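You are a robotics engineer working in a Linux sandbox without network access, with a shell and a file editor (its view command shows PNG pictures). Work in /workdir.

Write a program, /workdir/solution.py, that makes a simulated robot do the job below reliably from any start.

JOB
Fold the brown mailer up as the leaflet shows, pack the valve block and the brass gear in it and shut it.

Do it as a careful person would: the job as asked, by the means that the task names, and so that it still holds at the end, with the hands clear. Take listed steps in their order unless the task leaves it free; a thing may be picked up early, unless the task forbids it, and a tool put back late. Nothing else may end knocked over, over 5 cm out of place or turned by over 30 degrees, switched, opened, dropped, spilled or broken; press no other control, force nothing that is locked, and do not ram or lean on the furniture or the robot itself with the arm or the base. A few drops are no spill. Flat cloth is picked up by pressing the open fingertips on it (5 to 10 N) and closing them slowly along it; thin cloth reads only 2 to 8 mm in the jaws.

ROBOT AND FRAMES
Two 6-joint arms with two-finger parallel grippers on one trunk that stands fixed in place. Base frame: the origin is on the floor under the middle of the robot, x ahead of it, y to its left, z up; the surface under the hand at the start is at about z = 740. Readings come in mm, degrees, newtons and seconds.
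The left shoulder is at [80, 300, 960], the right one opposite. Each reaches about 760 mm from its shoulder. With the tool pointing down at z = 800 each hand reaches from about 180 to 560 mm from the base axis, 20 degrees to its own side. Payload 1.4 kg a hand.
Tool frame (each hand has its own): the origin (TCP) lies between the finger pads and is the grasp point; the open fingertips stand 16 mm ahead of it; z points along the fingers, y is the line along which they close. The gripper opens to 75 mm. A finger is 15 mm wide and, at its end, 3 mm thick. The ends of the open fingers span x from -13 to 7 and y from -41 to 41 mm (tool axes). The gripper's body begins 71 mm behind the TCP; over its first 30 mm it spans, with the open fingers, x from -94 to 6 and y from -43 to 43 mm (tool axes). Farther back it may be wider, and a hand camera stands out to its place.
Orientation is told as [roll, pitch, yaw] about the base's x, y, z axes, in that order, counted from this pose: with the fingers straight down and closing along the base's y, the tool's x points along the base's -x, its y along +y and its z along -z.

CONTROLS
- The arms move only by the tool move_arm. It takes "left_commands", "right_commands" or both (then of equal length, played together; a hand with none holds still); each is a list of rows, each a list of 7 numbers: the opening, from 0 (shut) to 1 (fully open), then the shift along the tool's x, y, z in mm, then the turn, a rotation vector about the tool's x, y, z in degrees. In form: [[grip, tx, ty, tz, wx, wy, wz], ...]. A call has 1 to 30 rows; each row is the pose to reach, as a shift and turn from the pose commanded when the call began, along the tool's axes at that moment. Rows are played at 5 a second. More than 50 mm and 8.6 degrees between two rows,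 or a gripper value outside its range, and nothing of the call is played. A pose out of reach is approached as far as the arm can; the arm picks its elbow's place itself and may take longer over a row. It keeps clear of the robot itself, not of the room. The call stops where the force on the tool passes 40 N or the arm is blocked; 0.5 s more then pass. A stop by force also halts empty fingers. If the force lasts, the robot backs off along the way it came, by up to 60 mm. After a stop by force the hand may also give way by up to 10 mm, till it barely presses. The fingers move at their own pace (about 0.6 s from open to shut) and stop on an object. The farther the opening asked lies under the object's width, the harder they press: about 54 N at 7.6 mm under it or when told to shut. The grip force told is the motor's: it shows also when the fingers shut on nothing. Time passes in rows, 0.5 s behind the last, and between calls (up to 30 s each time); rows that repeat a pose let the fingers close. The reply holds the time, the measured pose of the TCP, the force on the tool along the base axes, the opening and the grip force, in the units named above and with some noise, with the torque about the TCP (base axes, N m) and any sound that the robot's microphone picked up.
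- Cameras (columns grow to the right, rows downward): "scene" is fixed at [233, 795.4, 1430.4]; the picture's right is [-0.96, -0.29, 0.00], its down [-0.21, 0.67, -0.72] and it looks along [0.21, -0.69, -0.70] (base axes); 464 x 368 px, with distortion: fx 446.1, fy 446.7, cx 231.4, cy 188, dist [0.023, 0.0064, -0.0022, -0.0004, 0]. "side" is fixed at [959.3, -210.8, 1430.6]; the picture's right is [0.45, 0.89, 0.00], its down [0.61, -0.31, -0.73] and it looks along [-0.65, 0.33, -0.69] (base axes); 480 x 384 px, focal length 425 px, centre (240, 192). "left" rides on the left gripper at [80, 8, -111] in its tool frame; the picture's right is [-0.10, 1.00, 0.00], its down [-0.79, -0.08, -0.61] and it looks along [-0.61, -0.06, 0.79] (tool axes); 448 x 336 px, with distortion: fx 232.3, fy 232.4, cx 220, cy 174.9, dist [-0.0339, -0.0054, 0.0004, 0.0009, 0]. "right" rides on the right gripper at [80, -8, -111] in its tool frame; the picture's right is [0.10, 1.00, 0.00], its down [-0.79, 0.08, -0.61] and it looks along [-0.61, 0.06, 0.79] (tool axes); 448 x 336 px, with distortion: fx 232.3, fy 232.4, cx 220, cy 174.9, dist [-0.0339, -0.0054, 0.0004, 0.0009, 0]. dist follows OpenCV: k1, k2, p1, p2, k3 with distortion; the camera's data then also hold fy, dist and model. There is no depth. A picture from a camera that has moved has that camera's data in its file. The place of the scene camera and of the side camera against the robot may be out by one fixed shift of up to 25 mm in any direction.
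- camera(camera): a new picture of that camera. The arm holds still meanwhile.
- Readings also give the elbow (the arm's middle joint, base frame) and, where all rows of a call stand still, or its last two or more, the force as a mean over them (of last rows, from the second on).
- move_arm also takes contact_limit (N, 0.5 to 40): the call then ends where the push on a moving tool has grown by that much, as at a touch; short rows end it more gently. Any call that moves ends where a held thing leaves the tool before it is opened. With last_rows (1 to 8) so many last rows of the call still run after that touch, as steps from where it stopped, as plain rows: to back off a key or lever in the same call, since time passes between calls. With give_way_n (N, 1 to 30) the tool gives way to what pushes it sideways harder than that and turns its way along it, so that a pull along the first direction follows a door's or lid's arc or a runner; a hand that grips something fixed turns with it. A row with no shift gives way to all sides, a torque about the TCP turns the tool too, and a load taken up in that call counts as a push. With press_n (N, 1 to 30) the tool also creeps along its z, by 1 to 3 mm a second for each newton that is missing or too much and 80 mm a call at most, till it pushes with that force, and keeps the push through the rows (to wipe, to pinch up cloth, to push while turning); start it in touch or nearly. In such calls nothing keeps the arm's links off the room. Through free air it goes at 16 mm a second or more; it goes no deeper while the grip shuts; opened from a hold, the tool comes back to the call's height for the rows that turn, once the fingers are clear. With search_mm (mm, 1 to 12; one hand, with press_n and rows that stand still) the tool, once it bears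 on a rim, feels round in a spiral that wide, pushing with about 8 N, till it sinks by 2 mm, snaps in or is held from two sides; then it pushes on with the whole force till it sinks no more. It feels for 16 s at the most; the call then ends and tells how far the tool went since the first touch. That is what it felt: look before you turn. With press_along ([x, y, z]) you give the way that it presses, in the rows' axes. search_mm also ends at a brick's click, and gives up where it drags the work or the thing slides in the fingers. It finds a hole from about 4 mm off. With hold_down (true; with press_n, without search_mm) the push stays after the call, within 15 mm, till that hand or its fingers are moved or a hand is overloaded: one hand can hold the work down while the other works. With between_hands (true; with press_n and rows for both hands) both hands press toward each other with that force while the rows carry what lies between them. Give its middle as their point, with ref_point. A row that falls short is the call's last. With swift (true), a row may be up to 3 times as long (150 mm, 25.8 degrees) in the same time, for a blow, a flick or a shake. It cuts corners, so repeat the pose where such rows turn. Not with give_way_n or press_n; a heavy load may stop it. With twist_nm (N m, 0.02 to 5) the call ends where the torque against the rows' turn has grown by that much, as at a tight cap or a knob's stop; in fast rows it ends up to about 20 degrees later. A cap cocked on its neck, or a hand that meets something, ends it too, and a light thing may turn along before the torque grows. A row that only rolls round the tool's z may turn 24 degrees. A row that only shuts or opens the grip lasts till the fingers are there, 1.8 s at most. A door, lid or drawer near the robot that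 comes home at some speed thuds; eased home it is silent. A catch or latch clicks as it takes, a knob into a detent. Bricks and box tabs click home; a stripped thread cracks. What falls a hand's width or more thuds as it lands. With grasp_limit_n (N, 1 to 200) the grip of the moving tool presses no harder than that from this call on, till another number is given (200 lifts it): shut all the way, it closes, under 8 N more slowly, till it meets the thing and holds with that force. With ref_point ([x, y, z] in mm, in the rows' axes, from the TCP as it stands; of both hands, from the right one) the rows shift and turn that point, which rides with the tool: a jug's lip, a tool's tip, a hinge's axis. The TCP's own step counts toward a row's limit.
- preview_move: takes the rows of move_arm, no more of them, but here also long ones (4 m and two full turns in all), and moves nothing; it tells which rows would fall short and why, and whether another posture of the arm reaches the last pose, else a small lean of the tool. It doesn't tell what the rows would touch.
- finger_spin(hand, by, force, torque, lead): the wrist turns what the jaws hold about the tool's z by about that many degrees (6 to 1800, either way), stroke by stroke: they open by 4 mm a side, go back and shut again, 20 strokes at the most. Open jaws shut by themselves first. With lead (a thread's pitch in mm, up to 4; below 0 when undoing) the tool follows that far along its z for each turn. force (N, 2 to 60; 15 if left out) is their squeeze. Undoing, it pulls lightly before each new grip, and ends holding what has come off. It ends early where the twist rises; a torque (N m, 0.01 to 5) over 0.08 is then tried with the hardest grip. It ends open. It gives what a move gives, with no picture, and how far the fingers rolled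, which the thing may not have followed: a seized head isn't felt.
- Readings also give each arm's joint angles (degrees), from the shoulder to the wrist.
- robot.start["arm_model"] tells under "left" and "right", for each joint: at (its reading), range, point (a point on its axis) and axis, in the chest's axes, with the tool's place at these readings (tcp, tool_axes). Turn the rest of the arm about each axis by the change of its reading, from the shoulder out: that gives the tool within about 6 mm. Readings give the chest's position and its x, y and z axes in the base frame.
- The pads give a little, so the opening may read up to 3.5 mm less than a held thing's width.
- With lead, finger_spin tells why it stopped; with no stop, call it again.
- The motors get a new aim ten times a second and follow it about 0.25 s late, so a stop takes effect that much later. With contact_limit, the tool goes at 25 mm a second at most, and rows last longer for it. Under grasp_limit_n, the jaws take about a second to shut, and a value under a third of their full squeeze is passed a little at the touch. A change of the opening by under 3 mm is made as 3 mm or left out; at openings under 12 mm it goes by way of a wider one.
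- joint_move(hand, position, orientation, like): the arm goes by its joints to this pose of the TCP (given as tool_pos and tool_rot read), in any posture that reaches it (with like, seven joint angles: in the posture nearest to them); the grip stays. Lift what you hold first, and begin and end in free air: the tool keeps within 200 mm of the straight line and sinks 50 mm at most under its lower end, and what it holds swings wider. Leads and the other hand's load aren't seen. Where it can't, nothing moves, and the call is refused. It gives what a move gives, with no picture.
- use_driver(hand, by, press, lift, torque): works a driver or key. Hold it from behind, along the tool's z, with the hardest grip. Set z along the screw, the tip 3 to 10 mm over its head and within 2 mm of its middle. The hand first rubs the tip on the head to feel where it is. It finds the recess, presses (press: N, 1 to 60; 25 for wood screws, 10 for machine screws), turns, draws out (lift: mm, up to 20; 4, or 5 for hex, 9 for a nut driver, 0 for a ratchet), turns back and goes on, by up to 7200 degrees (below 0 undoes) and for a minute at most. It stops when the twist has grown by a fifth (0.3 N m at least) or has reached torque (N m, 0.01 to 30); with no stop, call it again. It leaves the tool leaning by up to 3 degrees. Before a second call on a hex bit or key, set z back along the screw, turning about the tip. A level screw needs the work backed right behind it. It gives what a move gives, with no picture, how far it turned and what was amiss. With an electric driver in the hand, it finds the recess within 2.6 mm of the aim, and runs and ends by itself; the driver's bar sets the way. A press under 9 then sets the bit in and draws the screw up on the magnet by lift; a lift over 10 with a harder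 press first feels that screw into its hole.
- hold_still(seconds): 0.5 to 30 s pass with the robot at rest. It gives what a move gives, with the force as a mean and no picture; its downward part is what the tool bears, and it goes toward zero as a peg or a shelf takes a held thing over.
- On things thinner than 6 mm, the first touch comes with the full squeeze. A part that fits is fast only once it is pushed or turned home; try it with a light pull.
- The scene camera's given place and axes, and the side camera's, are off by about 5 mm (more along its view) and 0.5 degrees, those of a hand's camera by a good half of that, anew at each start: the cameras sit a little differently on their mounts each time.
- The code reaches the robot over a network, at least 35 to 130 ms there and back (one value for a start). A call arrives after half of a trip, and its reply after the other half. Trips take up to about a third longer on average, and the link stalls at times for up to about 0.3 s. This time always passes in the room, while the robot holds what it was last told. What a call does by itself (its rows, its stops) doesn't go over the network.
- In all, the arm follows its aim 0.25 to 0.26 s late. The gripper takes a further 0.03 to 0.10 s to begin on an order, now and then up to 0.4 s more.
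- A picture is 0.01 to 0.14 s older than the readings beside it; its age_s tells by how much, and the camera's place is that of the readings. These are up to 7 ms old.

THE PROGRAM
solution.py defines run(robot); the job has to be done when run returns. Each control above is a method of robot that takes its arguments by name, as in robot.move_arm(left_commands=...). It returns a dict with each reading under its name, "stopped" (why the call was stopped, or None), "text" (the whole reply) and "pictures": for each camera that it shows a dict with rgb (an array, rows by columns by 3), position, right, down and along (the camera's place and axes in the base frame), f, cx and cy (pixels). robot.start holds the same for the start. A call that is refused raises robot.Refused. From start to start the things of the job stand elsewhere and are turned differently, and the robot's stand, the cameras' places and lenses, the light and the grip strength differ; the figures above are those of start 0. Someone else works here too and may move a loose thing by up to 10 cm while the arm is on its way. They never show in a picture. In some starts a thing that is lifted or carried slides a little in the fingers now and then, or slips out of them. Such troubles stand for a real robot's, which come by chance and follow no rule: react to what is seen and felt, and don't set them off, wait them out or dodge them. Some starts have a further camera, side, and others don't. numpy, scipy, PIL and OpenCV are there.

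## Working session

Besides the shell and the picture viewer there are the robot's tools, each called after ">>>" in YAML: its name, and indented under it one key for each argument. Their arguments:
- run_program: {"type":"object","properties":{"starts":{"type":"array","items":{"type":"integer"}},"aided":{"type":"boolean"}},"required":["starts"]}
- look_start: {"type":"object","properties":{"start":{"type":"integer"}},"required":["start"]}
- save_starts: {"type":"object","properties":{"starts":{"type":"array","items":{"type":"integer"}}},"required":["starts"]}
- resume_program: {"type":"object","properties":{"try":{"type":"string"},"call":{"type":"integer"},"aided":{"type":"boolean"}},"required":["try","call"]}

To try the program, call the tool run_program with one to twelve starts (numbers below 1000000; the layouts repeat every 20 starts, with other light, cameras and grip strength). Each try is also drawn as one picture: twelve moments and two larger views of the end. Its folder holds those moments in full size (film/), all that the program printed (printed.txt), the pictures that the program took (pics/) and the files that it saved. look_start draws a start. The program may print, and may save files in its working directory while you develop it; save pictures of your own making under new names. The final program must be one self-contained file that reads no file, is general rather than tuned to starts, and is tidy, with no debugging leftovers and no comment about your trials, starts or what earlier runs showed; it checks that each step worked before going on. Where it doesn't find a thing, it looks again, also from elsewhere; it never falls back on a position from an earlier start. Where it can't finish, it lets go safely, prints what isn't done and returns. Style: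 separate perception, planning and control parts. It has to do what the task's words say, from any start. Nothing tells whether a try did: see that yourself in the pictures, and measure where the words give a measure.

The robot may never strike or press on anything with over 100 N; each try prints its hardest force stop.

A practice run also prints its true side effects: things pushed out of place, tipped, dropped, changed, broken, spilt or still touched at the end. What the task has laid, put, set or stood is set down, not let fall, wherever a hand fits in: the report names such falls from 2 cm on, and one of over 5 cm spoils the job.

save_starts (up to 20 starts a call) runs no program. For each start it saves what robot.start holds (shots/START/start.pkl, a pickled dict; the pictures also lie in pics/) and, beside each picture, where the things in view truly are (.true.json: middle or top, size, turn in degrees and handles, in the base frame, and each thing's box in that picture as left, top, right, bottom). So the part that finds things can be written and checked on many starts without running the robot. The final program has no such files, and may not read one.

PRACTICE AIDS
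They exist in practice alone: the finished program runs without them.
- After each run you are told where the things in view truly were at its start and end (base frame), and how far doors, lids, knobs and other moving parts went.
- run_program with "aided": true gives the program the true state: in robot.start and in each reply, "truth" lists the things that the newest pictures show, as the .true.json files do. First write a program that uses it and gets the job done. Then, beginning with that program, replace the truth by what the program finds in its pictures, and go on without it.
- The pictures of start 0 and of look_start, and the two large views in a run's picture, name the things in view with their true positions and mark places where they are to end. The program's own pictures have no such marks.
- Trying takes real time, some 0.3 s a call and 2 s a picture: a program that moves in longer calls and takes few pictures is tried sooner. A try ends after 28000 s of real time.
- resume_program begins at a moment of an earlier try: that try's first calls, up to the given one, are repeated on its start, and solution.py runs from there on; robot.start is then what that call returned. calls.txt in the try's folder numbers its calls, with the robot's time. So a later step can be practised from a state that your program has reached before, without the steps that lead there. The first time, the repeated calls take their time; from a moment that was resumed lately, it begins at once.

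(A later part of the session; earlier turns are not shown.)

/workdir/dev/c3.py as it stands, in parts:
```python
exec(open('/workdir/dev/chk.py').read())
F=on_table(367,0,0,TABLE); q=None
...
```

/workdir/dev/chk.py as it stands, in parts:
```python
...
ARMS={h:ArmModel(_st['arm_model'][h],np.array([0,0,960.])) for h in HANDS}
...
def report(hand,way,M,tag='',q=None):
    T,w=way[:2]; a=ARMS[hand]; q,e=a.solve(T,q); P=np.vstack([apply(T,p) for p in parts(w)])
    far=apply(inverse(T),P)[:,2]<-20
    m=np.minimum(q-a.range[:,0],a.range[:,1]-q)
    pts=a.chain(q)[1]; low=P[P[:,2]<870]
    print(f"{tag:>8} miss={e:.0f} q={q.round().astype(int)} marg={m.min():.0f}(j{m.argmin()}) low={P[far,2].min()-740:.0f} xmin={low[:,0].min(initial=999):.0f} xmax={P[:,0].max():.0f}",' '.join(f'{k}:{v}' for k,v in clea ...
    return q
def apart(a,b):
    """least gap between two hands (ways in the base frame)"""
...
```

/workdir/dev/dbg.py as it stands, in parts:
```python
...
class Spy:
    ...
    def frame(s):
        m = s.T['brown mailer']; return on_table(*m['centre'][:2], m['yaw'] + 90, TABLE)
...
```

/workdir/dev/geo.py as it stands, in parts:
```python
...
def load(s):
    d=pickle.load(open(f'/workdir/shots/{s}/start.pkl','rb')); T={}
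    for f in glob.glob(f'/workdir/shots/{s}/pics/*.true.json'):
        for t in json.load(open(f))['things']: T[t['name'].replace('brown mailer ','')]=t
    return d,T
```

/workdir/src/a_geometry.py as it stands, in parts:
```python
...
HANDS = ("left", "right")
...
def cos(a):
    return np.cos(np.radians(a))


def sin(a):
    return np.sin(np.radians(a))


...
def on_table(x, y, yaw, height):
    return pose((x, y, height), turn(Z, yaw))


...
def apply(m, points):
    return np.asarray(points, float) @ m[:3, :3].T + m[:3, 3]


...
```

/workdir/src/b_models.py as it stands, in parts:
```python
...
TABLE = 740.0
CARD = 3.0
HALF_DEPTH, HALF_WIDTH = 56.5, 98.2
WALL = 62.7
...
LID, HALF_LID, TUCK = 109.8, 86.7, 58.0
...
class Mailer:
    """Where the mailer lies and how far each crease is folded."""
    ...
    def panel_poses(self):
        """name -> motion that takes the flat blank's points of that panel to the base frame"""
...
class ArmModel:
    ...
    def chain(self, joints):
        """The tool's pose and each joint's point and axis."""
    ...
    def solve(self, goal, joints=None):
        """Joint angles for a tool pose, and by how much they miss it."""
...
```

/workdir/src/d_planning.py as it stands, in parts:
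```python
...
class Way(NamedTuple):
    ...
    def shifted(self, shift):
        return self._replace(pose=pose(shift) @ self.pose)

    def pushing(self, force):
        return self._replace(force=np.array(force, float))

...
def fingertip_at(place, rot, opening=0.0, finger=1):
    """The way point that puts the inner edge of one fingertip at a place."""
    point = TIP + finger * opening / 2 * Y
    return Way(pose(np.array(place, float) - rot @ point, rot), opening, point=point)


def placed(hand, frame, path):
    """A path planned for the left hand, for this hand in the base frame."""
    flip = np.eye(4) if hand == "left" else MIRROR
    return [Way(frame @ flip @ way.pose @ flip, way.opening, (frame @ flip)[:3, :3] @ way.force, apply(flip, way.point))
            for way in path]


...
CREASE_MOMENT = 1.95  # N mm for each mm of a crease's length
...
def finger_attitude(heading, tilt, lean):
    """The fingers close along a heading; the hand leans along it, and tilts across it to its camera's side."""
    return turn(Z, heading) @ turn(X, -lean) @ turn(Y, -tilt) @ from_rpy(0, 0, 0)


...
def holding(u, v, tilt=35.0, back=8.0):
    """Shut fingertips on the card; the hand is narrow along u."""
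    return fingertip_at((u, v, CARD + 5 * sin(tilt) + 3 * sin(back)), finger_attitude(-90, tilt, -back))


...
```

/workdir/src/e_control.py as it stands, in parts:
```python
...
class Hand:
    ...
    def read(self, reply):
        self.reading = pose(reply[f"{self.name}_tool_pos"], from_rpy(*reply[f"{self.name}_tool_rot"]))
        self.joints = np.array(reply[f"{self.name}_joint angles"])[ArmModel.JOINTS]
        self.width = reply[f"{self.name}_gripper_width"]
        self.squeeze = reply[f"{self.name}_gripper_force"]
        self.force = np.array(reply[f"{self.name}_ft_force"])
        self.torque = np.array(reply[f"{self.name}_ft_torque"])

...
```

>>> run_program:
  starts: [10,11,13]
  aided: true

```text
start 10: the program ran to its end; ended at 79 s after 52 calls; force stops 0; side effects: mailer is still touched; picture: runs/066_start10/film.png
truly, at the start (base frame, mm): brown mailer middle [377.0, -39.0, 741.0], turned -95.0 degrees; valve block middle [492.0, 306.0, 748.0], turned -61.0 degrees; brown mailer inside top [381.0, -40.0, 743.0], turned -95.0 degrees; brass gear middle [624.0, -239.0, 748.0], turned 40.0 degrees; brown mailer left front ear middle [301.0, 88.0, 741.0], turned to -0.0 degrees (shut 90.0, open 0.0); brown mailer left wall top middle [392.0, 125.0, 741.0], turned to 0.0 degrees (shut 90.0, open 0.0); brown mailer left outer wall middle [388.0, 90.0, 741.0], turned to -0.0 degrees (shut 90.0, open 0.0); brown mailer left inner wall middle [395.0, 159.0, 741.0], turned to 0.0 degrees (shut 90.0, open 0.0); brown mailer front wall middle [289.0, -31.0, 741.0], turned to 0.0 degrees (shut 90.0, open 0.0); brown mailer left back ear middle [474.0, 72.0, 741.0], turned to 0.0 degrees (shut 90.0, open 0.0); brown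 mailer back wall middle [464.0, -47.0, 741.0], turned to -0.0 degrees (shut 90.0, open 0.0); brown mailer left lid wing middle [561.0, 54.0, 741.0], turned to 0.0 degrees (shut 90.0, open 0.0); brown mailer right front ear middle [279.0, -151.0, 741.0], turned to -0.0 degrees (shut 90.0, open 0.0); brown mailer right outer wall middle [365.0, -169.0, 741.0], turned to -0.0 degrees (shut 90.0, open 0.0); brown mailer right inner wall middle [358.0, -238.0, 741.0], turned to 0.0 degrees (shut 90.0, open 0.0); brown mailer lid middle [550.0, -55.0, 741.0], turned to -0.0 degrees (shut 90.0, open 0.0)
truly, at the end (base frame, mm): brown mailer middle [360.0, -4.0, 741.0], turned -93.0 degrees; valve block middle [492.0, 306.0, 748.0], turned -61.0 degrees; brown mailer inside top [364.0, -4.0, 743.0], turned -93.0 degrees; brass gear middle [624.0, -239.0, 748.0], turned 40.0 degrees; brown mailer back wall middle [446.0, -8.0, 754.0], turned to 23.4 degrees (shut 90.0, open 0.0); brown mailer left lid wing middle [530.0, 98.0, 788.0], turned to 0.0 degrees (shut 90.0, open 0.0); brown mailer front wall middle [272.0, 0.0, 742.0], turned to 0.0 degrees (shut 90.0, open 0.0); brown mailer right outer wall middle [354.0, -134.0, 742.0], turned to 0.0 degrees (shut 90.0, open 0.0); brown mailer right back ear middle [439.0, -128.0, 753.0], turned to 0.0 degrees (shut 90.0, open 0.0); brown mailer right front ear middle [268.0, -120.0, 742.0], turned to 0.0 degrees (shut 90.0, open 0.0); brown mailer right wall top middle [353.0, -169.0, 742.0], turned to 0.2 degrees (shut 90.0, open 0.0); brown mailer left back ear middle [445.0, 109.0, 764.0], turned to 27.3 degrees (shut 90.0, open 0.0); brown mailer left outer wall middle [366.0, 126.0, 742.0], turned to 0.0 degrees (shut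 90.0, open 0.0); brown mailer lid middle [525.0, -12.0, 788.0], turned to -0.2 degrees (shut 90.0, open 0.0); brown mailer right inner wall middle [351.0, -203.0, 742.0], turned to -0.0 degrees (shut 90.0, open 0.0); brown mailer right lid wing middle [520.0, -122.0, 788.0], turned to 0.0 degrees (shut 90.0, open 0.0)
truly, parts that move: brown mailer left front ear turns from 90 (shut) to 0 (open) degrees: -0 at the start, -0 to -0 on the way, 0 at the end; brown mailer left wall top turns from 90 (shut) to 0 (open) degrees: 0 at the start, 0 to 0.2 on the way, 0.2 at the end; brown mailer left outer wall turns from 90 (shut) to 0 (open) degrees: -0 at the start, -0 to -0 on the way, 0 at the end; brown mailer left inner wall turns from 90 (shut) to 0 (open) degrees: 0 at the start, 0 to 0 on the way, -0 at the end; brown mailer front wall turns from 90 (shut) to 0 (open) degrees: 0 at the start, 0 to 0 on the way, 0 at the end; brown mailer left back ear turns from 90 (shut) to 0 (open) degrees: 0 at the start, 0 to 56.3 on the way, 27.3 at the end; brown mailer back wall turns from 90 (shut) to 0 (open) degrees: -0 at the start, -0 to 61.6 on the way, 23.4 at the end; brown mailer left lid wing turns from 90 (shut) to 0 (open) degrees: 0 at the start, 0 to 0 on the way, 0 at the end
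sightings 12 G [-0.8 -1.8  0.   0.   0.   0.2]
== back1
#37 356.2 -5.6 y-0.6 t0 
#44 356.8 -5.0 y-0.7 t0 lbe=27
   root |F|=11 360.4 -4.2 y-2.6 t0 B=62 lbe=54
#51 360.4 -4.2 y-2.6 t0 B=23 lbe=27
#52 EXTRA {'left hand out of reach, approached as far as the arm can': 'row 8 (row 8: the arm is stretched; short by 11.0 mm and 0.0 degrees)'} None
File "solution.py", line 845, in travel
    self.move(hand, *path, step=35, spin=6)
    ~~~~~~~~~^^^^^^^^^^^^^^^^^^^^^^^^^^^^^^
  File "solution.py", line 842, in move
    self.body.follow(paths, **options)
    ~~~~~~~~~~~~~~~~^^^^^^^^^^^^^^^^^^
  File "solution.py", line 788, in follow
    self._send(self.robot.move_arm, paths, **arguments, **options)
    ~~~~~~~~~~^^^^^^^^^^^^^^^^^^^^^^^^^^^^^^^^^^^^^^^^^^^^^^^^^^^^
  File "solution.py", line 774, in _send
    raise Trouble(f"a move did not get through ({reason})")
<run_path>.Trouble: a move did not get through (left hand out of reach, approached as far as the arm can: row 8 (row 8: the arm is stretched; short by 11.0 mm and 0.0 degrees))

start 11: the program ran to its end; ended at 397 s after 190 calls; force stops 0; side effects: none; picture: runs/066_start11/film.png
truly, at the start (base frame, mm): brown mailer middle [317.0, 17.0, 741.0], turned -108.0 degrees; valve block middle [514.0, 364.0, 748.0], turned 73.0 degrees; brown mailer inside top [321.0, 16.0, 743.0], turned -108.0 degrees; brass gear middle [395.0, -353.0, 748.0], turned 103.0 degrees; brown mailer right back ear middle [363.0, -123.0, 741.0], turned to 0.0 degrees (shut 90.0, open 0.0); brown mailer right lid wing middle [450.0, -141.0, 741.0], turned to 0.0 degrees (shut 90.0, open 0.0); brown mailer right wall top middle [267.0, -140.0, 741.0], turned to 0.0 degrees (shut 90.0, open 0.0); brown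 mailer right outer wall middle [278.0, -107.0, 741.0], turned to -0.0 degrees (shut 90.0, open 0.0); brown mailer right inner wall middle [257.0, -172.0, 741.0], turned to 0.0 degrees (shut 90.0, open 0.0); brown mailer back wall middle [401.0, -10.0, 741.0], turned to -0.0 degrees (shut 90.0, open 0.0); brown mailer lid middle [483.0, -36.0, 741.0], turned to -0.0 degrees (shut 90.0, open 0.0); brown mailer right front ear middle [198.0, -71.0, 741.0], turned to -0.0 degrees (shut 90.0, open 0.0); brown mailer tuck flap middle [562.0, -61.0, 741.0], turned to -0.0 degrees (shut 90.0, open 0.0); brown mailer front wall middle [234.0, 44.0, 741.0], turned to 0.0 degrees (shut 90.0, open 0.0); brown mailer left back ear middle [436.0, 105.0, 741.0], turned to 0.0 degrees (shut 90.0, open 0.0); brown mailer left lid wing middle [517.0, 69.0, 741.0], turned to 0.0 degrees (shut 90.0, open 0.0)
truly, at the end (base frame, mm): brown mailer middle [307.0, -121.0, 742.0], turned -86.0 degrees; valve block middle [514.0, 364.0, 748.0], turned 73.0 degrees; brown mailer inside top [311.0, -121.0, 743.0], turned -86.0 degrees; brass gear middle [395.0, -360.0, 748.0], turned 116.0 degrees; brown mailer back wall middle [389.0, -116.0, 761.0], turned to 38.5 degrees (shut 90.0, open 0.0); brown mailer left back ear middle [366.0, -20.0, 780.0], turned to 84.0 degrees (shut 90.0, open 0.0); brown mailer left inner wall middle [295.0, 74.0, 765.0], turned to 0.6 degrees (shut 90.0, open 0.0); brown mailer front wall middle [252.0, -125.0, 773.0], turned to 92.4 degrees (shut 90.0, open 0.0); brown mailer left wall top middle [297.0, 42.0, 752.0], turned to 13.3 degrees (shut 90.0, open 0.0); brown mailer left front ear middle [271.0, -28.0, 771.0], turned to 89.6 degrees (shut 90.0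, open 0.0); brown mailer lid middle [456.0, -112.0, 815.0], turned to -0.2 degrees (shut 90.0, open 0.0); brown mailer left outer wall middle [299.0, 8.0, 746.0], turned to 8.3 degrees (shut 90.0, open 0.0); brown mailer right front ear middle [283.0, -218.0, 771.0], turned to 90.8 degrees (shut 90.0, open 0.0); brown mailer right back ear middle [394.0, -236.0, 761.0], turned to 1.3 degrees (shut 90.0, open 0.0); brown mailer left lid wing middle [450.0, -2.0, 815.0], turned to -0.0 degrees (shut 90.0, open 0.0); brown mailer right outer wall middle [315.0, -251.0, 742.0], turned to 0.5 degrees (shut 90.0, open 0.0)
truly, parts that move: brown mailer right back ear turns from 90 (shut) to 0 (open) degrees: 0 at the start, -1.5 to 1.4 on the way, 1.3 at the end; brown mailer right lid wing turns from 90 (shut) to 0 (open) degrees: 0 at the start, 0 to 0 on the way, 0 at the end; brown mailer right wall top turns from 90 (shut) to 0 (open) degrees: 0 at the start, 0 to 1.5 on the way, 1.1 at the end; brown mailer right outer wall turns from 90 (shut) to 0 (open) degrees: -0 at the start, -0 to 3.2 on the way, 0.5 at the end; brown mailer right inner wall turns from 90 (shut) to 0 (open) degrees: 0 at the start, 0 to 0 on the way, -0 at the end; brown mailer back wall turns from 90 (shut) to 0 (open) degrees: -0 at the start, -0 to 122.2 on the way, 38.5 at the end; brown mailer lid turns from 90 (shut) to 0 (open) degrees: -0 at the start, -0.3 to 8.1 on the way, -0.2 at the end; brown mailer right front ear turns from 90 (shut) to 0 (open) degrees: -0 at the start, -77.3 to 172 on the way, 90.8 at the end

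#61 322.8 7.6 y-6.7 t0 B=36? lbe=28
#67 366.6 2.0 y-2.0 t0 B=33? lbe=28
SAVED t0 67
== front
#73 366.6 2.0 y-2.0 t0 B=33 lbe=28
#79 366.6 2.0 y-2.0 t0 F=35 B=33 lbe=28
   front 164 |F|=23 366.6 2.0 y-2.0 t0 F=161 B=33 lfe=-77 lbe=28 rfe=-77
#93 366.4 2.0 y-2.0 t0 F=92 B=33 lfe=-38 lbe=28 rfe=-38
SAVED t1 96
== back2
   lid |F|=5 366.2 2.6 y-1.9 t1 F=92? B=122 L=7 lfe=-38 lbe=12 rfe=-38 rr=2
#110 365.8 3.0 y-1.8 t0 F=92? B=56? lfe=-38 lbe=21 rfe=-38
SAVED t2 110
== ears
   back |F|=5 365.8 3.0 y-1.8 t0 F=92 B=37 lfe=-38 lbe=161 rfe=-38
#120 365.8 3.0 y-1.8 t0 F=92 B=43 lfe=-38 lbe=84 rfe=-38
   front |F|=5 365.8 3.0 y-1.8 t0 F=81 B=43 lfe=172 lbe=84 rfe=-38
#128 366.0 3.0 y-1.8 t0 F=81 B=43 lfe=90 lbe=84 rfe=-38
   back |F|=4 369.4 4.4 y0.3 t0 F=81 B=31 lfe=90 lbe=84 rfe=-38 rbe=-2
#141 369.4 4.2 y0.2 t0 F=81 B=31 lfe=90 lbe=84 rfe=-38 rbe=-2
   front |F|=4 369.4 4.0 y0.2 t0 F=71 B=31 lfe=90 lbe=84 rfe=172 rbe=-2
#149 369.4 4.0 y0.2 t0 F=74 B=31 lfe=90 lbe=84 rfe=91 rbe=-2
   nudge |F|=5 369.4 4.0 y0.2 t0 F=92 B=31 lfe=90 lbe=84 rfe=91 rbe=-2
#156 369.4 4.0 y0.2 t0 F=92 B=31 lfe=90 lbe=84 rfe=91 rbe=-2
SAVED t3 158
== left_side
#170 369.6 4.0 y0.2 t0 F=92 B=32 lfe=90 lbe=84 lo=11 lr=15 rfe=91 rbe=-2
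   pinch |F|=8 369.6 4.0 y0.2 t0 F=92? B=32 lfe=90 lbe=84 lo=11 lr=15 rfe=91 rbe=-2
   up |F|=4 369.6 4.0 y0.2 t0 F=92 B=32 lfe=90 lbe=84 lo=11 lr=15 rfe=91 rbe=-2
   105 |F|=3 330.0 -118.0 y0.0 t36 F=92 B=35 lfe=90 lbe=84 lo=19 lr=19 li=4 rfe=91 ro=3
   up |F|=2 307.4 -121.4 y3.3 t0 F=92 B=38 lfe=90 lbe=84 lo=8 lr=14 rfe=91
   pinch |F|=3 307.4 -121.4 y3.3 t0 F=92 B=38 lfe=90 lbe=84 lo=8 lr=14 rfe=91
#190 EXTRA {'left hand out of reach, approached as far as the arm can': "row 1 (row 1: the arm can't take that pose from this posture; short by 0.0 mm and 7.0 degrees)"} None
n seat_side
    self.move(hand, *[on_rim(20, 0, force)] * 3)
    ~~~~~~~~~^^^^^^^^^^^^^^^^^^^^^^^^^^^^^^^^^^^
  File "solution.py", line 842, in move
    self.body.follow(paths, **options)
    ~~~~~~~~~~~~~~~~^^^^^^^^^^^^^^^^^^
  File "solution.py", line 788, in follow
    self._send(self.robot.move_arm, paths, **arguments, **options)
    ~~~~~~~~~~^^^^^^^^^^^^^^^^^^^^^^^^^^^^^^^^^^^^^^^^^^^^^^^^^^^^
  File "solution.py", line 774, in _send
    raise Trouble(f"a move did not get through ({reason})")
sol.Trouble: a move did not get through (left hand out of reach, approached as far as the arm can: row 1 (row 1: the arm can't take that pose from this posture; short by 0.0 mm and 7.0 degrees))

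start 13: the program ran to its end; ended at 29 s after 28 calls; force stops 3, the hardest at 99 N; side effects: none; picture: runs/066_start13/film.png
truly, at the start (base frame, mm): brown mailer middle [271.0, 70.0, 741.0], turned -63.0 degrees; valve block middle [439.0, 318.0, 748.0], turned 10.0 degrees; brown mailer inside top [274.0, 72.0, 743.0], turned -63.0 degrees; brass gear middle [524.0, -304.0, 748.0], turned -5.0 degrees; brown mailer left inner wall middle [181.0, 248.0, 741.0], turned to 0.0 degrees (shut 90.0, open 0.0); brown mailer left wall top middle [197.0, 217.0, 741.0], turned to 0.0 degrees (shut 90.0, open 0.0); brown mailer left back ear middle [294.0, 216.0, 741.0], turned to 0.0 degrees (shut 90.0, open 0.0); brown mailer left lid wing middle [377.0, 247.0, 741.0], turned to 0.0 degrees (shut 90.0, open 0.0); brown mailer left outer wall middle [212.0, 186.0, 741.0], turned to -0.0 degrees (shut 90.0, open 0.0); brown mailer right inner wall middle [360.0, -108.0, 741.0], turned to 0.0 degrees (shut 90.0, open 0.0); brown mailer left front ear middle [139.0, 138.0, 741.0], turned to -0.0 degrees (shut 90.0, open 0.0)
truly, at the end (base frame, mm): brown mailer middle [271.0, 70.0, 741.0], turned -63.0 degrees; valve block middle [439.0, 318.0, 748.0], turned 10.0 degrees; brown mailer inside top [274.0, 72.0, 743.0], turned -63.0 degrees; brass gear middle [524.0, -304.0, 748.0], turned -5.0 degrees; brown mailer left wall top middle [197.0, 217.0, 741.0], turned to 0.0 degrees (shut 90.0, open 0.0); brown mailer right outer wall middle [329.0, -46.0, 741.0], turned to -0.0 degrees (shut 90.0, open 0.0); brown mailer right wall top middle [345.0, -77.0, 741.0], turned to 0.0 degrees (shut 90.0, open 0.0); brown mailer left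 outer wall middle [212.0, 186.0, 741.0], turned to -0.0 degrees (shut 90.0, open 0.0); brown mailer left inner wall middle [181.0, 248.0, 741.0], turned to 0.0 degrees (shut 90.0, open 0.0); brown mailer right inner wall middle [360.0, -108.0, 741.0], turned to 0.0 degrees (shut 90.0, open 0.0); brown mailer left front ear middle [139.0, 138.0, 741.0], turned to -0.0 degrees (shut 90.0, open 0.0); brown mailer right back ear middle [402.0, 2.0, 741.0], turned to 0.0 degrees (shut 90.0, open 0.0); brown mailer right front ear middle [247.0, -76.0, 741.0], turned to -0.0 degrees (shut 90.0, open 0.0); brown mailer left back ear middle [294.0, 216.0, 741.0], turned to 0.0 degrees (shut 90.0, open 0.0); brown mailer back wall middle [349.0, 110.0, 741.0], turned to -0.0 degrees (shut 90.0, open 0.0); brown mailer front wall middle [192.0, 31.0, 741.0], turned to 0.0 degrees (shut 90.0, open 0.0)
truly, parts that move: brown mailer left inner wall turns from 90 (shut) to 0 (open) degrees: 0 at the start, 0 to 0 on the way, 0 at the end; brown mailer left wall top turns from 90 (shut) to 0 (open) degrees: 0 at the start, 0 to 0 on the way, 0 at the end; brown mailer left back ear turns from 90 (shut) to 0 (open) degrees: 0 at the start, 0 to 0 on the way, 0 at the end; brown mailer left lid wing turns from 90 (shut) to 0 (open) degrees: 0 at the start, 0 to 0 on the way, 0 at the end; brown mailer left outer wall turns from 90 (shut) to 0 (open) degrees: -0 at the start, -0 to -0 on the way, -0 at the end; brown mailer right inner wall turns from 90 (shut) to 0 (open) degrees: 0 at the start, 0 to 0 on the way, 0 at the end; brown mailer left front ear turns from 90 (shut) to 0 (open) degrees: -0 at the start, -0 to -0 on the way, -0 at the end; brown mailer lid turns from 90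 (shut) to 0 (open) degrees: -0 at the start, -0 to -0 on the way, -0 at the end
#7 EXTRA {'stops so far': '1, the hardest at 50 N'} stopped (left hand): the force on the tool passed its limit at 50 N (the readings are from after the stop) (hand on the robot's body); the commanded pose is now the measured one
a move did not get through (stopped (left hand): the force on the tool passed its limit at
#8 EXTRA {'stops so far': '1, the hardest at 50 N'} None
a move did not get through (it found no way there; nothing moved)
#11 EXTRA {'stops so far': '1, the hardest at 50 N'} None
#13 EXTRA {'stops so far': '1, the hardest at 50 N'} None
#14 EXTRA {'stops so far': '1, the hardest at 50 N'} None
#16 EXTRA {'stops so far': '1, the hardest at 50 N'} None
#18 EXTRA {'stops so far': '2, the hardest at 50 N'} stopped (right hand): the force on the tool passed its limit at 48 N (the readings are from after the stop) (hand on the robot's body); the commanded pose is now the measured one
a move did not get through (stopped (right hand): the force on the tool passed its limit a
#19 EXTRA {'stops so far': '2, the hardest at 50 N'} None
a move did not get through (it found no way there; nothing moved)
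#22 EXTRA {'stops so far': '2, the hardest at 50 N'} None
#24 EXTRA {'stops so far': '2, the hardest at 50 N'} None
#26 EXTRA {'stops so far': '2, the hardest at 50 N'} None
sightings 8 G [ 7.  -1.7  0.   0.   0.   0.5]
== back1
#27 EXTRA {'stops so far': '2, the hardest at 50 N'} None
#28 EXTRA {'stops so far': '3, the hardest at 99 N'} stopped in row 18 (left hand): the force on the tool passed its limit at 99 N (the readings are from after the stop) (hand on the robot's body); the commanded pose is now the measured one
~~~~~~~~~^^^^^^^^^^^^^^^^^^^^^^^^^^^^^^^^^^^^^^^^^^^^^^^^^^^^^^^^^^^^^^^^^^^^^^^^^^^^^^^^^^^^^^^^^^^^^^^^^^^^
                     step=35, spin=6)
                     ^^^^^^^^^^^^^^^^
  File "solution.py", line 788, in follow
    self._send(self.robot.move_arm, paths, **arguments, **options)
    ~~~~~~~~~~^^^^^^^^^^^^^^^^^^^^^^^^^^^^^^^^^^^^^^^^^^^^^^^^^^^^
  File "solution.py", line 774, in _send
    raise Trouble(f"a move did not get through ({reason})")
<run_path>.Trouble: a move did not get through (stopped in row 18 (left hand): the force on the tool passed its limit at 99 N (the readings are from after the stop) (hand on the robot's body); the commanded pose is now the measured one)
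```

```bash
cd /workdir
cat >> src/d_planning.py <<'E'


def at_item(opening, height=0.0, tilt=32.0):
    """The fingers reach down the sides of an item, in the item's own frame."""
    return fingertip_at((2, 0, 5 + height), finger_attitude(0, tilt, 0), opening, 0)


def lid_panel(name, lid=0.0, tuck=0.0, wing=0.0):
    return Mailer(np.eye(4), {"back": 90, "lid": lid, "tuck": tuck, "left wing": wing}).panel_poses()[name]


LID_ROOT, LID_END = HALF_DEPTH + WALL, HALF_DEPTH + WALL + LID


def on_tuck(angle, opening=0.0):
    """From the side, the fingers take the tuck by its faces and turn with it."""
    place = apply(lid_panel("tuck", tuck=angle), (LID_END + 34, 58, CARD / 2))
    return fingertip_at(place, finger_attitude(-90, 75, -angle), opening, 0)


def at_wing(angle):
    """The near finger pushes the wing round; the far one comes up behind the lid and bears against it."""
    panel, lever = lid_panel("left wing", wing=angle), 36
    rot = finger_attitude(np.interp(angle, (0, 70), (-105, -90)), 75, 0)
    place = apply(panel, (LID_ROOT + 48, HALF_LID + lever, -np.interp(angle, (0, 90), (5, 0))))
    opening = min(60, HALF_DEPTH + CARD / 2 + np.interp(angle, (105, 135), (14, 0)) - place[0])
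    force = CREASE_MOMENT * 100 / lever * panel[:3, 2]
    force[0] = min(force[0], 0)
    return fingertip_at(place, rot, opening, -1).pushing(force * np.interp(angle, (130, 165), (1, 0)))


def at_tuck(angle):
    """From above, the near finger pushes the tuck down; the far one comes up behind the lid."""
    panel, lever = lid_panel("tuck", tuck=angle), 43
    lean = np.interp(angle, (100, 150), (12, 0))
    place = apply(panel, (LID_END + lever, 20, 0))
    opening = (HALF_DEPTH + CARD / 2 + np.interp(angle, (90, 115), (14, 0)) - place[0]) / cos(lean)
    return fingertip_at(place, finger_attitude(-90, 25, lean), opening, -1).pushing(-6 * sin(angle) * Z)


def on_lid(angle, lean, opening, press=0.0):
    """The far fingertip bears on the lid; press acts along the lid."""
    panel, lever = lid_panel("lid", lid=angle), LID - 43
    force = CREASE_MOMENT * 2 * HALF_LID / lever * min(1, angle / 13) * panel[:3, 2] - press * panel[:3, 0]
    return fingertip_at(apply(panel, (LID_ROOT + lever, 20, 0)), finger_attitude(-90, 25, -lean), opening, 1).pushing(force)
E
cat > dev/c4.py <<'E'
exec(open('/workdir/dev/chk.py').read())
box=dict(back=90,front=90,**{f'{h} {n}':90 for h in HANDS for n in ('front ear','back ear','outer','rim','inner')})
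for x0 in (350,384):
  F=on_table(x0,0,-3,TABLE); M=lambda **k: Mailer(F,{**box,**{a.replace('_',' '):v for a,v in k.items()}})
  P=lambda h,w: placed(h,F,[w])[0]; print('x0',x0)
  q=None
  for hgt in (85,40,3): q=report('left',P('left',at_item(50,hgt).shifted((4,30,0))),M(),f'blk{hgt}',q)
  report('right',P('right',at_item(62,3).shifted((4,30,0))),M(),'gear')
  for a in (0,45,90,125): q=report('left',P('left',on_tuck(a,3)),M(tuck=a),f'tuck{a}',q)
  hold=P('right',holding(0,-30,35,20).shifted(16*Z)); report('right',hold,M(tuck=65),'hold'); report('right',hold,M(tuck=65,right_wing=90),'hold')
  for a in (0,30,60,90,110,140,170): w=P('left',at_wing(a)); q=report('left',w,M(tuck=65,left_wing=a),f'wing{a}',q); print('      ',round(w.opening),apart(w,hold)) if a in (90,170) else 0
  if x0==350: continue
  for a in (60,90,115,140,172): w=P('left',at_tuck(a)); q=report('left',w,M(tuck=a,left_wing=90,right_wing=90),f'top{a} w{w.opening:.0f}',q)
  for L,lean,o,t in ((30,30,6,178),(40,22,44,129),(55,20,44,123),(70,20,44,117),(75,0,75,103),(90,0,75,90)): q=report('left',P('left',on_lid(L,lean,o)),M(lid=L,tuck=t,left_wing=90,right_wing=90),f'lid{L}',q)
E
python3 dev/c4.py; python3 -c "
import json
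for t in json.load(open('/workdir/shots/17/pics/000_scene.true.json'))['things'] if 0 else []: pass
"; ls shots/17/pics; python3 - <<'E'
import json,glob
f=glob.glob('/workdir/shots/17/pics/*side.true.json')+glob.glob('/workdir/shots/17/pics/*scene.true.json')
d=json.load(open(f[0])); d=d if isinstance(d,list) else d.get('things',d)
for t in d:
    if 'gear' in t['name'] or 'block' in t['name']: print(t)
E
```

```text
x0 350
   blk85 miss=0 q=[ 48  21 114  21 112  41] marg=61(j2) low=132 xmin=338 xmax=398 tuck:3@c
   blk40 miss=0 q=[ 48  27 118  12 112  41] marg=57(j2) low=87 xmin=195 xmax=398 lid:4@c lw:4@c
    blk3 miss=0 q=[ 48  32 120   4 112  41] marg=55(j2) low=50 xmin=195 xmax=398 floor:2@a lid:3@c lw:3@c lr:6@c li:6@c
    gear miss=0 q=[ 49  33 118   8 115  48] marg=57(j2) low=50 xmin=191 xmax=395 floor:2@a lid:3@c rfe:5@D rw:3@C rr:2@D ri:2@D
   tuck0 miss=0 q=[ 13  18 112  18  18 -57] marg=16(j4) low=145 xmin=999 xmax=460 tuck:-0@A
  tuck45 miss=0 q=[ 16   6 146 -37  26 -69] marg=24(j4) low=140 xmin=999 xmax=451 tuck:-0@a
  tuck90 miss=101 q=[ 18  38 161 -88  30 -90] marg=0(j3) low=129 xmin=259 xmax=446 tuck:-0@a
 tuck125 miss=414 q=[  16   72  175  -88   26 -107] marg=0(j2) low=48 xmin=261 xmax=452 tuck:-0@A lo:5@D lr:5@D
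    hold miss=0 q=[ 49  30 127 -16  83 -41] marg=48(j2) low=55 xmin=268 xmax=368 ro:4@K rr:3@K
    hold miss=0 q=[ 49  30 127 -16  83 -41] marg=48(j2) low=55 xmin=268 xmax=368 ro:4@K rr:3@K
   wing0 miss=43 q=[   4   56   74   88   20 -118] marg=0(j3) low=50 xmin=407 xmax=516 lw:1@A
  wing30 miss=2 q=[   4   46   91   71   17 -118] marg=0(j5) low=50 xmin=386 xmax=484 lw:-0@A
  wing60 miss=0 q=[  5  34 110  36  15 -90] marg=13(j4) low=50 xmin=361 xmax=464 lw:-0@A
  wing90 miss=0 q=[  8  30 119  13  16 -71] marg=14(j4) low=50 xmin=351 xmax=460 lw:-1@A
       52 (np.float64(30.0), 'A', 'D')
 wing110 miss=0 q=[ 10  29 121   5  17 -64] marg=15(j4) low=50 xmin=352 xmax=457 lw:-1@A
 wing140 miss=0 q=[ 13  29 123  -4  18 -57] marg=16(j4) low=50 xmin=358 xmax=449 lid:0@b lw:-0@A
 wing170 miss=0 q=[ 14  30 121  -6  18 -54] marg=16(j4) low=50 xmin=366 xmax=457 lid:-0@b tuck:4@b lw:-0@A
       9 (np.float64(30.0), 'y', 'C')
x0 384
   blk85 miss=0 q=[ 44  25 108  22 111  37] marg=66(j3) low=132 xmin=372 xmax=432 tuck:3@c
   blk40 miss=0 q=[ 44  30 112  12 111  37] marg=63(j2) low=87 xmin=229 xmax=432 lid:4@c lw:4@c
    blk3 miss=0 q=[ 44  36 114   5 111  37] marg=61(j2) low=50 xmin=229 xmax=432 floor:2@a lid:3@c lw:3@c lr:6@c li:6@c
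    gear miss=0 q=[ 45  36 112   9 113  44] marg=63(j2) low=50 xmin=225 xmax=429 floor:2@a lid:3@c rfe:5@D rw:3@C rr:2@D ri:2@D
   tuck0 miss=0 q=[ 12  25 101  24  17 -60] marg=15(j4) low=145 xmin=999 xmax=494 tuck:-0@A
  tuck45 miss=0 q=[ 14  12 138 -34  24 -71] marg=22(j4) low=140 xmin=999 xmax=485 tuck:-0@a
  tuck90 miss=59 q=[ 15  39 152 -88  27 -90] marg=0(j3) low=129 xmin=293 xmax=480 tuck:-0@a
 tuck125 miss=349 q=[  14   63  168  -88   25 -106] marg=0(j3) low=48 xmin=295 xmax=486 tuck:-0@A lo:5@D lr:5@D
    hold miss=0 q=[ 45  34 121 -13  80 -45] marg=54(j2) low=55 xmin=302 xmax=402 ro:4@K rr:3@K
    hold miss=0 q=[ 45  34 121 -13  80 -45] marg=54(j2) low=55 xmin=302 xmax=402 ro:4@K rr:3@K
   wing0 miss=40 q=[   3   65   55   88   20 -118] marg=0(j3) low=50 xmin=441 xmax=550 lw:1@A
  wing30 miss=5 q=[   3   53   77   78   17 -118] marg=0(j5) low=50 xmin=420 xmax=518 lw:-0@A
  wing60 miss=0 q=[  5  40  99  43  15 -92] marg=13(j4) low=50 xmin=395 xmax=498 lw:-0@A
  wing90 miss=0 q=[  7  35 108  20  16 -73] marg=14(j4) low=50 xmin=385 xmax=494 lw:-1@A
       52 (np.float64(30.0), 'A', 'D')
 wing110 miss=0 q=[  9  35 110  13  16 -67] marg=14(j4) low=50 xmin=386 xmax=491 lw:-1@A
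 wing140 miss=0 q=[ 12  34 113   4  17 -60] marg=15(j4) low=50 xmin=392 xmax=483 lid:0@b lw:-0@A
 wing170 miss=0 q=[ 13  35 111   2  18 -57] marg=16(j4) low=50 xmin=400 xmax=491 lid:-0@b tuck:4@b lw:-0@A
       9 (np.float64(30.0), 'y', 'C')
top60 w53 miss=17 q=[ 31  55  32  88  63 -59] marg=0(j3) low=227 xmin=999 xmax=509 tuck:-2@A
top90 w60 miss=0 q=[ 31  51  45  82  63 -59] marg=6(j3) low=204 xmin=999 xmax=507 tuck:-1@A
top115 w42 miss=0 q=[ 32  44  60  70  64 -58] marg=18(j3) low=194 xmin=999 xmax=486 lid:-0@a tuck:-1@A
top140 w30 miss=0 q=[ 33  39  71  59  67 -57] marg=29(j3) low=186 xmin=999 xmax=480 lid:-0@a tuck:-1@A
top172 w9 miss=0 q=[ 33  39  73  55  69 -58] marg=33(j3) low=177 xmin=431 xmax=486 lid:0@b tuck:-0@A
   lid30 miss=0 q=[ 43  16 120   6  88 -56] marg=55(j2) low=151 xmin=400 xmax=413 lid:0@b tuck:0@b
   lid40 miss=0 q=[ 43  16 119  12  84 -53] marg=56(j2) low=136 xmin=340 xmax=404 lid:-0@a tuck:0@A
   lid55 miss=0 q=[ 44  17 121  11  83 -51] marg=54(j2) low=126 xmin=316 xmax=394 lid:-1@a tuck:1@A
   lid70 miss=0 q=[ 45  17 124   7  84 -51] marg=51(j2) low=111 xmin=292 xmax=385 lid:-1@a tuck:2@A
   lid75 miss=0 q=[ 41  25 108  31  70 -50] marg=57(j3) low=129 xmin=287 xmax=409 lid:-1@a
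   lid90 miss=0 q=[ 41  26 110  28  70 -49] marg=60(j3) low=111 xmin=284 xmax=406 lid:-1@a
000_left.json
000_left.png
000_left.true.json
000_right.json
000_right.png
000_right.true.json
000_scene.json
000_scene.png
000_scene.true.json
000_side.json
000_side.png
000_side.true.json
{'name': 'valve block', 'centre': [484.0, 325.0, 748.0], 'size': [80.0, 36.0, 17.0], 'yaw': -75.0, 'tilt': 0, 'foot_top_z': [740.0, 757.0], 'box': [206, 148, 228, 165]}
{'name': 'brass gear', 'centre': [558.0, -288.0, 748.0], 'size': [48.0, 47.0, 16.0], 'yaw': 89.0, 'tilt': 0, 'foot_top_z': [740.0, 756.0]}
```

```bash
cd /workdir && cat > dev/c5.py <<'E'
exec(open('/workdir/dev/chk.py').read())
a=ARMS['left']; print(a.range.T); print(a.chain(np.array([0,0,90,0,90,0.]))[1], a.chain(np.array([0,0,90,0,90,0.]))[0][:3,3])
def best(T,q):
    out=[]
    for s in ([q] if q is not None else [np.array([15,25,110,p,20,r],float) for p in (-40,30) for r in (-80,0,80)]):
        qq,e=a.solve(T,s); out.append((np.minimum(qq-a.range[:,0],a.range[:,1]-qq).min()-e,qq))
    return max(out,key=lambda x:x[0])
for x0,y,yaw in ((350,0,0),(384,0,0),(420,0,0),(384,-80,0),(384,0,15),(384,0,30),(350,0,30)):
  F=on_table(x0,y,yaw,TABLE); row=[]
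  for tau in (45,60,75,83,90):
    q=None; reach=None; worst=99
    for t in range(0,131,10):
        place=apply(lid_panel('tuck',tuck=t),(LID_END+34,58,1.5))
        m,q=best(F@fingertip_at(place,finger_attitude(-90,tau,-t),0,0).pose,q)
        if m<4: break
        reach=t; worst=min(worst,m)
    row.append(f'{tau}:{reach}({worst:.0f},j{np.minimum(q-a.range[:,0],a.range[:,1]-q).argmin()})')
  print((x0,y,yaw),*row)
E
python3 dev/c5.py
```

```text
[[-148.  -88.    2.  -88.    2. -118.]
 [ 173.  118.  175.   88.  178.  118.]]
[[  60.   300.   919.1]
 [  80.   300.   960. ]
 [  80.   300.  1224. ]
 [ 325.   300.  1283.9]
 [ 398.9  300.  1323.4]
 [ 434.3  300.  1284. ]] [ 565.3  300.  1239.9]
(350, 0, 0) 45:70(11,j3) 60:70(10,j3) 75:70(9,j3) 83:70(5,j3) 90:50(5,j3)
(384, 0, 0) 45:70(17,j3) 60:70(17,j3) 75:70(14,j3) 83:70(10,j3) 90:60(6,j3)
(420, 0, 0) 45:80(7,j3) 60:80(5,j3) 75:80(6,j3) 83:80(6,j3) 90:70(6,j3)
(384, -80, 0) 45:80(10,j3) 60:80(5,j3) 75:70(14,j3) 83:70(10,j3) 90:70(5,j3)
(384, 0, 15) 45:70(17,j3) 60:70(12,j3) 75:60(14,j3) 83:60(7,j3) 90:40(6,j3)
(384, 0, 30) 45:80(10,j3) 60:70(13,j3) 75:60(9,j3) 83:50(9,j3) 90:30(4,j3)
(350, 0, 30) 45:80(10,j3) 60:70(8,j3) 75:50(6,j2) 83:40(5,j2) 90:20(5,j3)
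```

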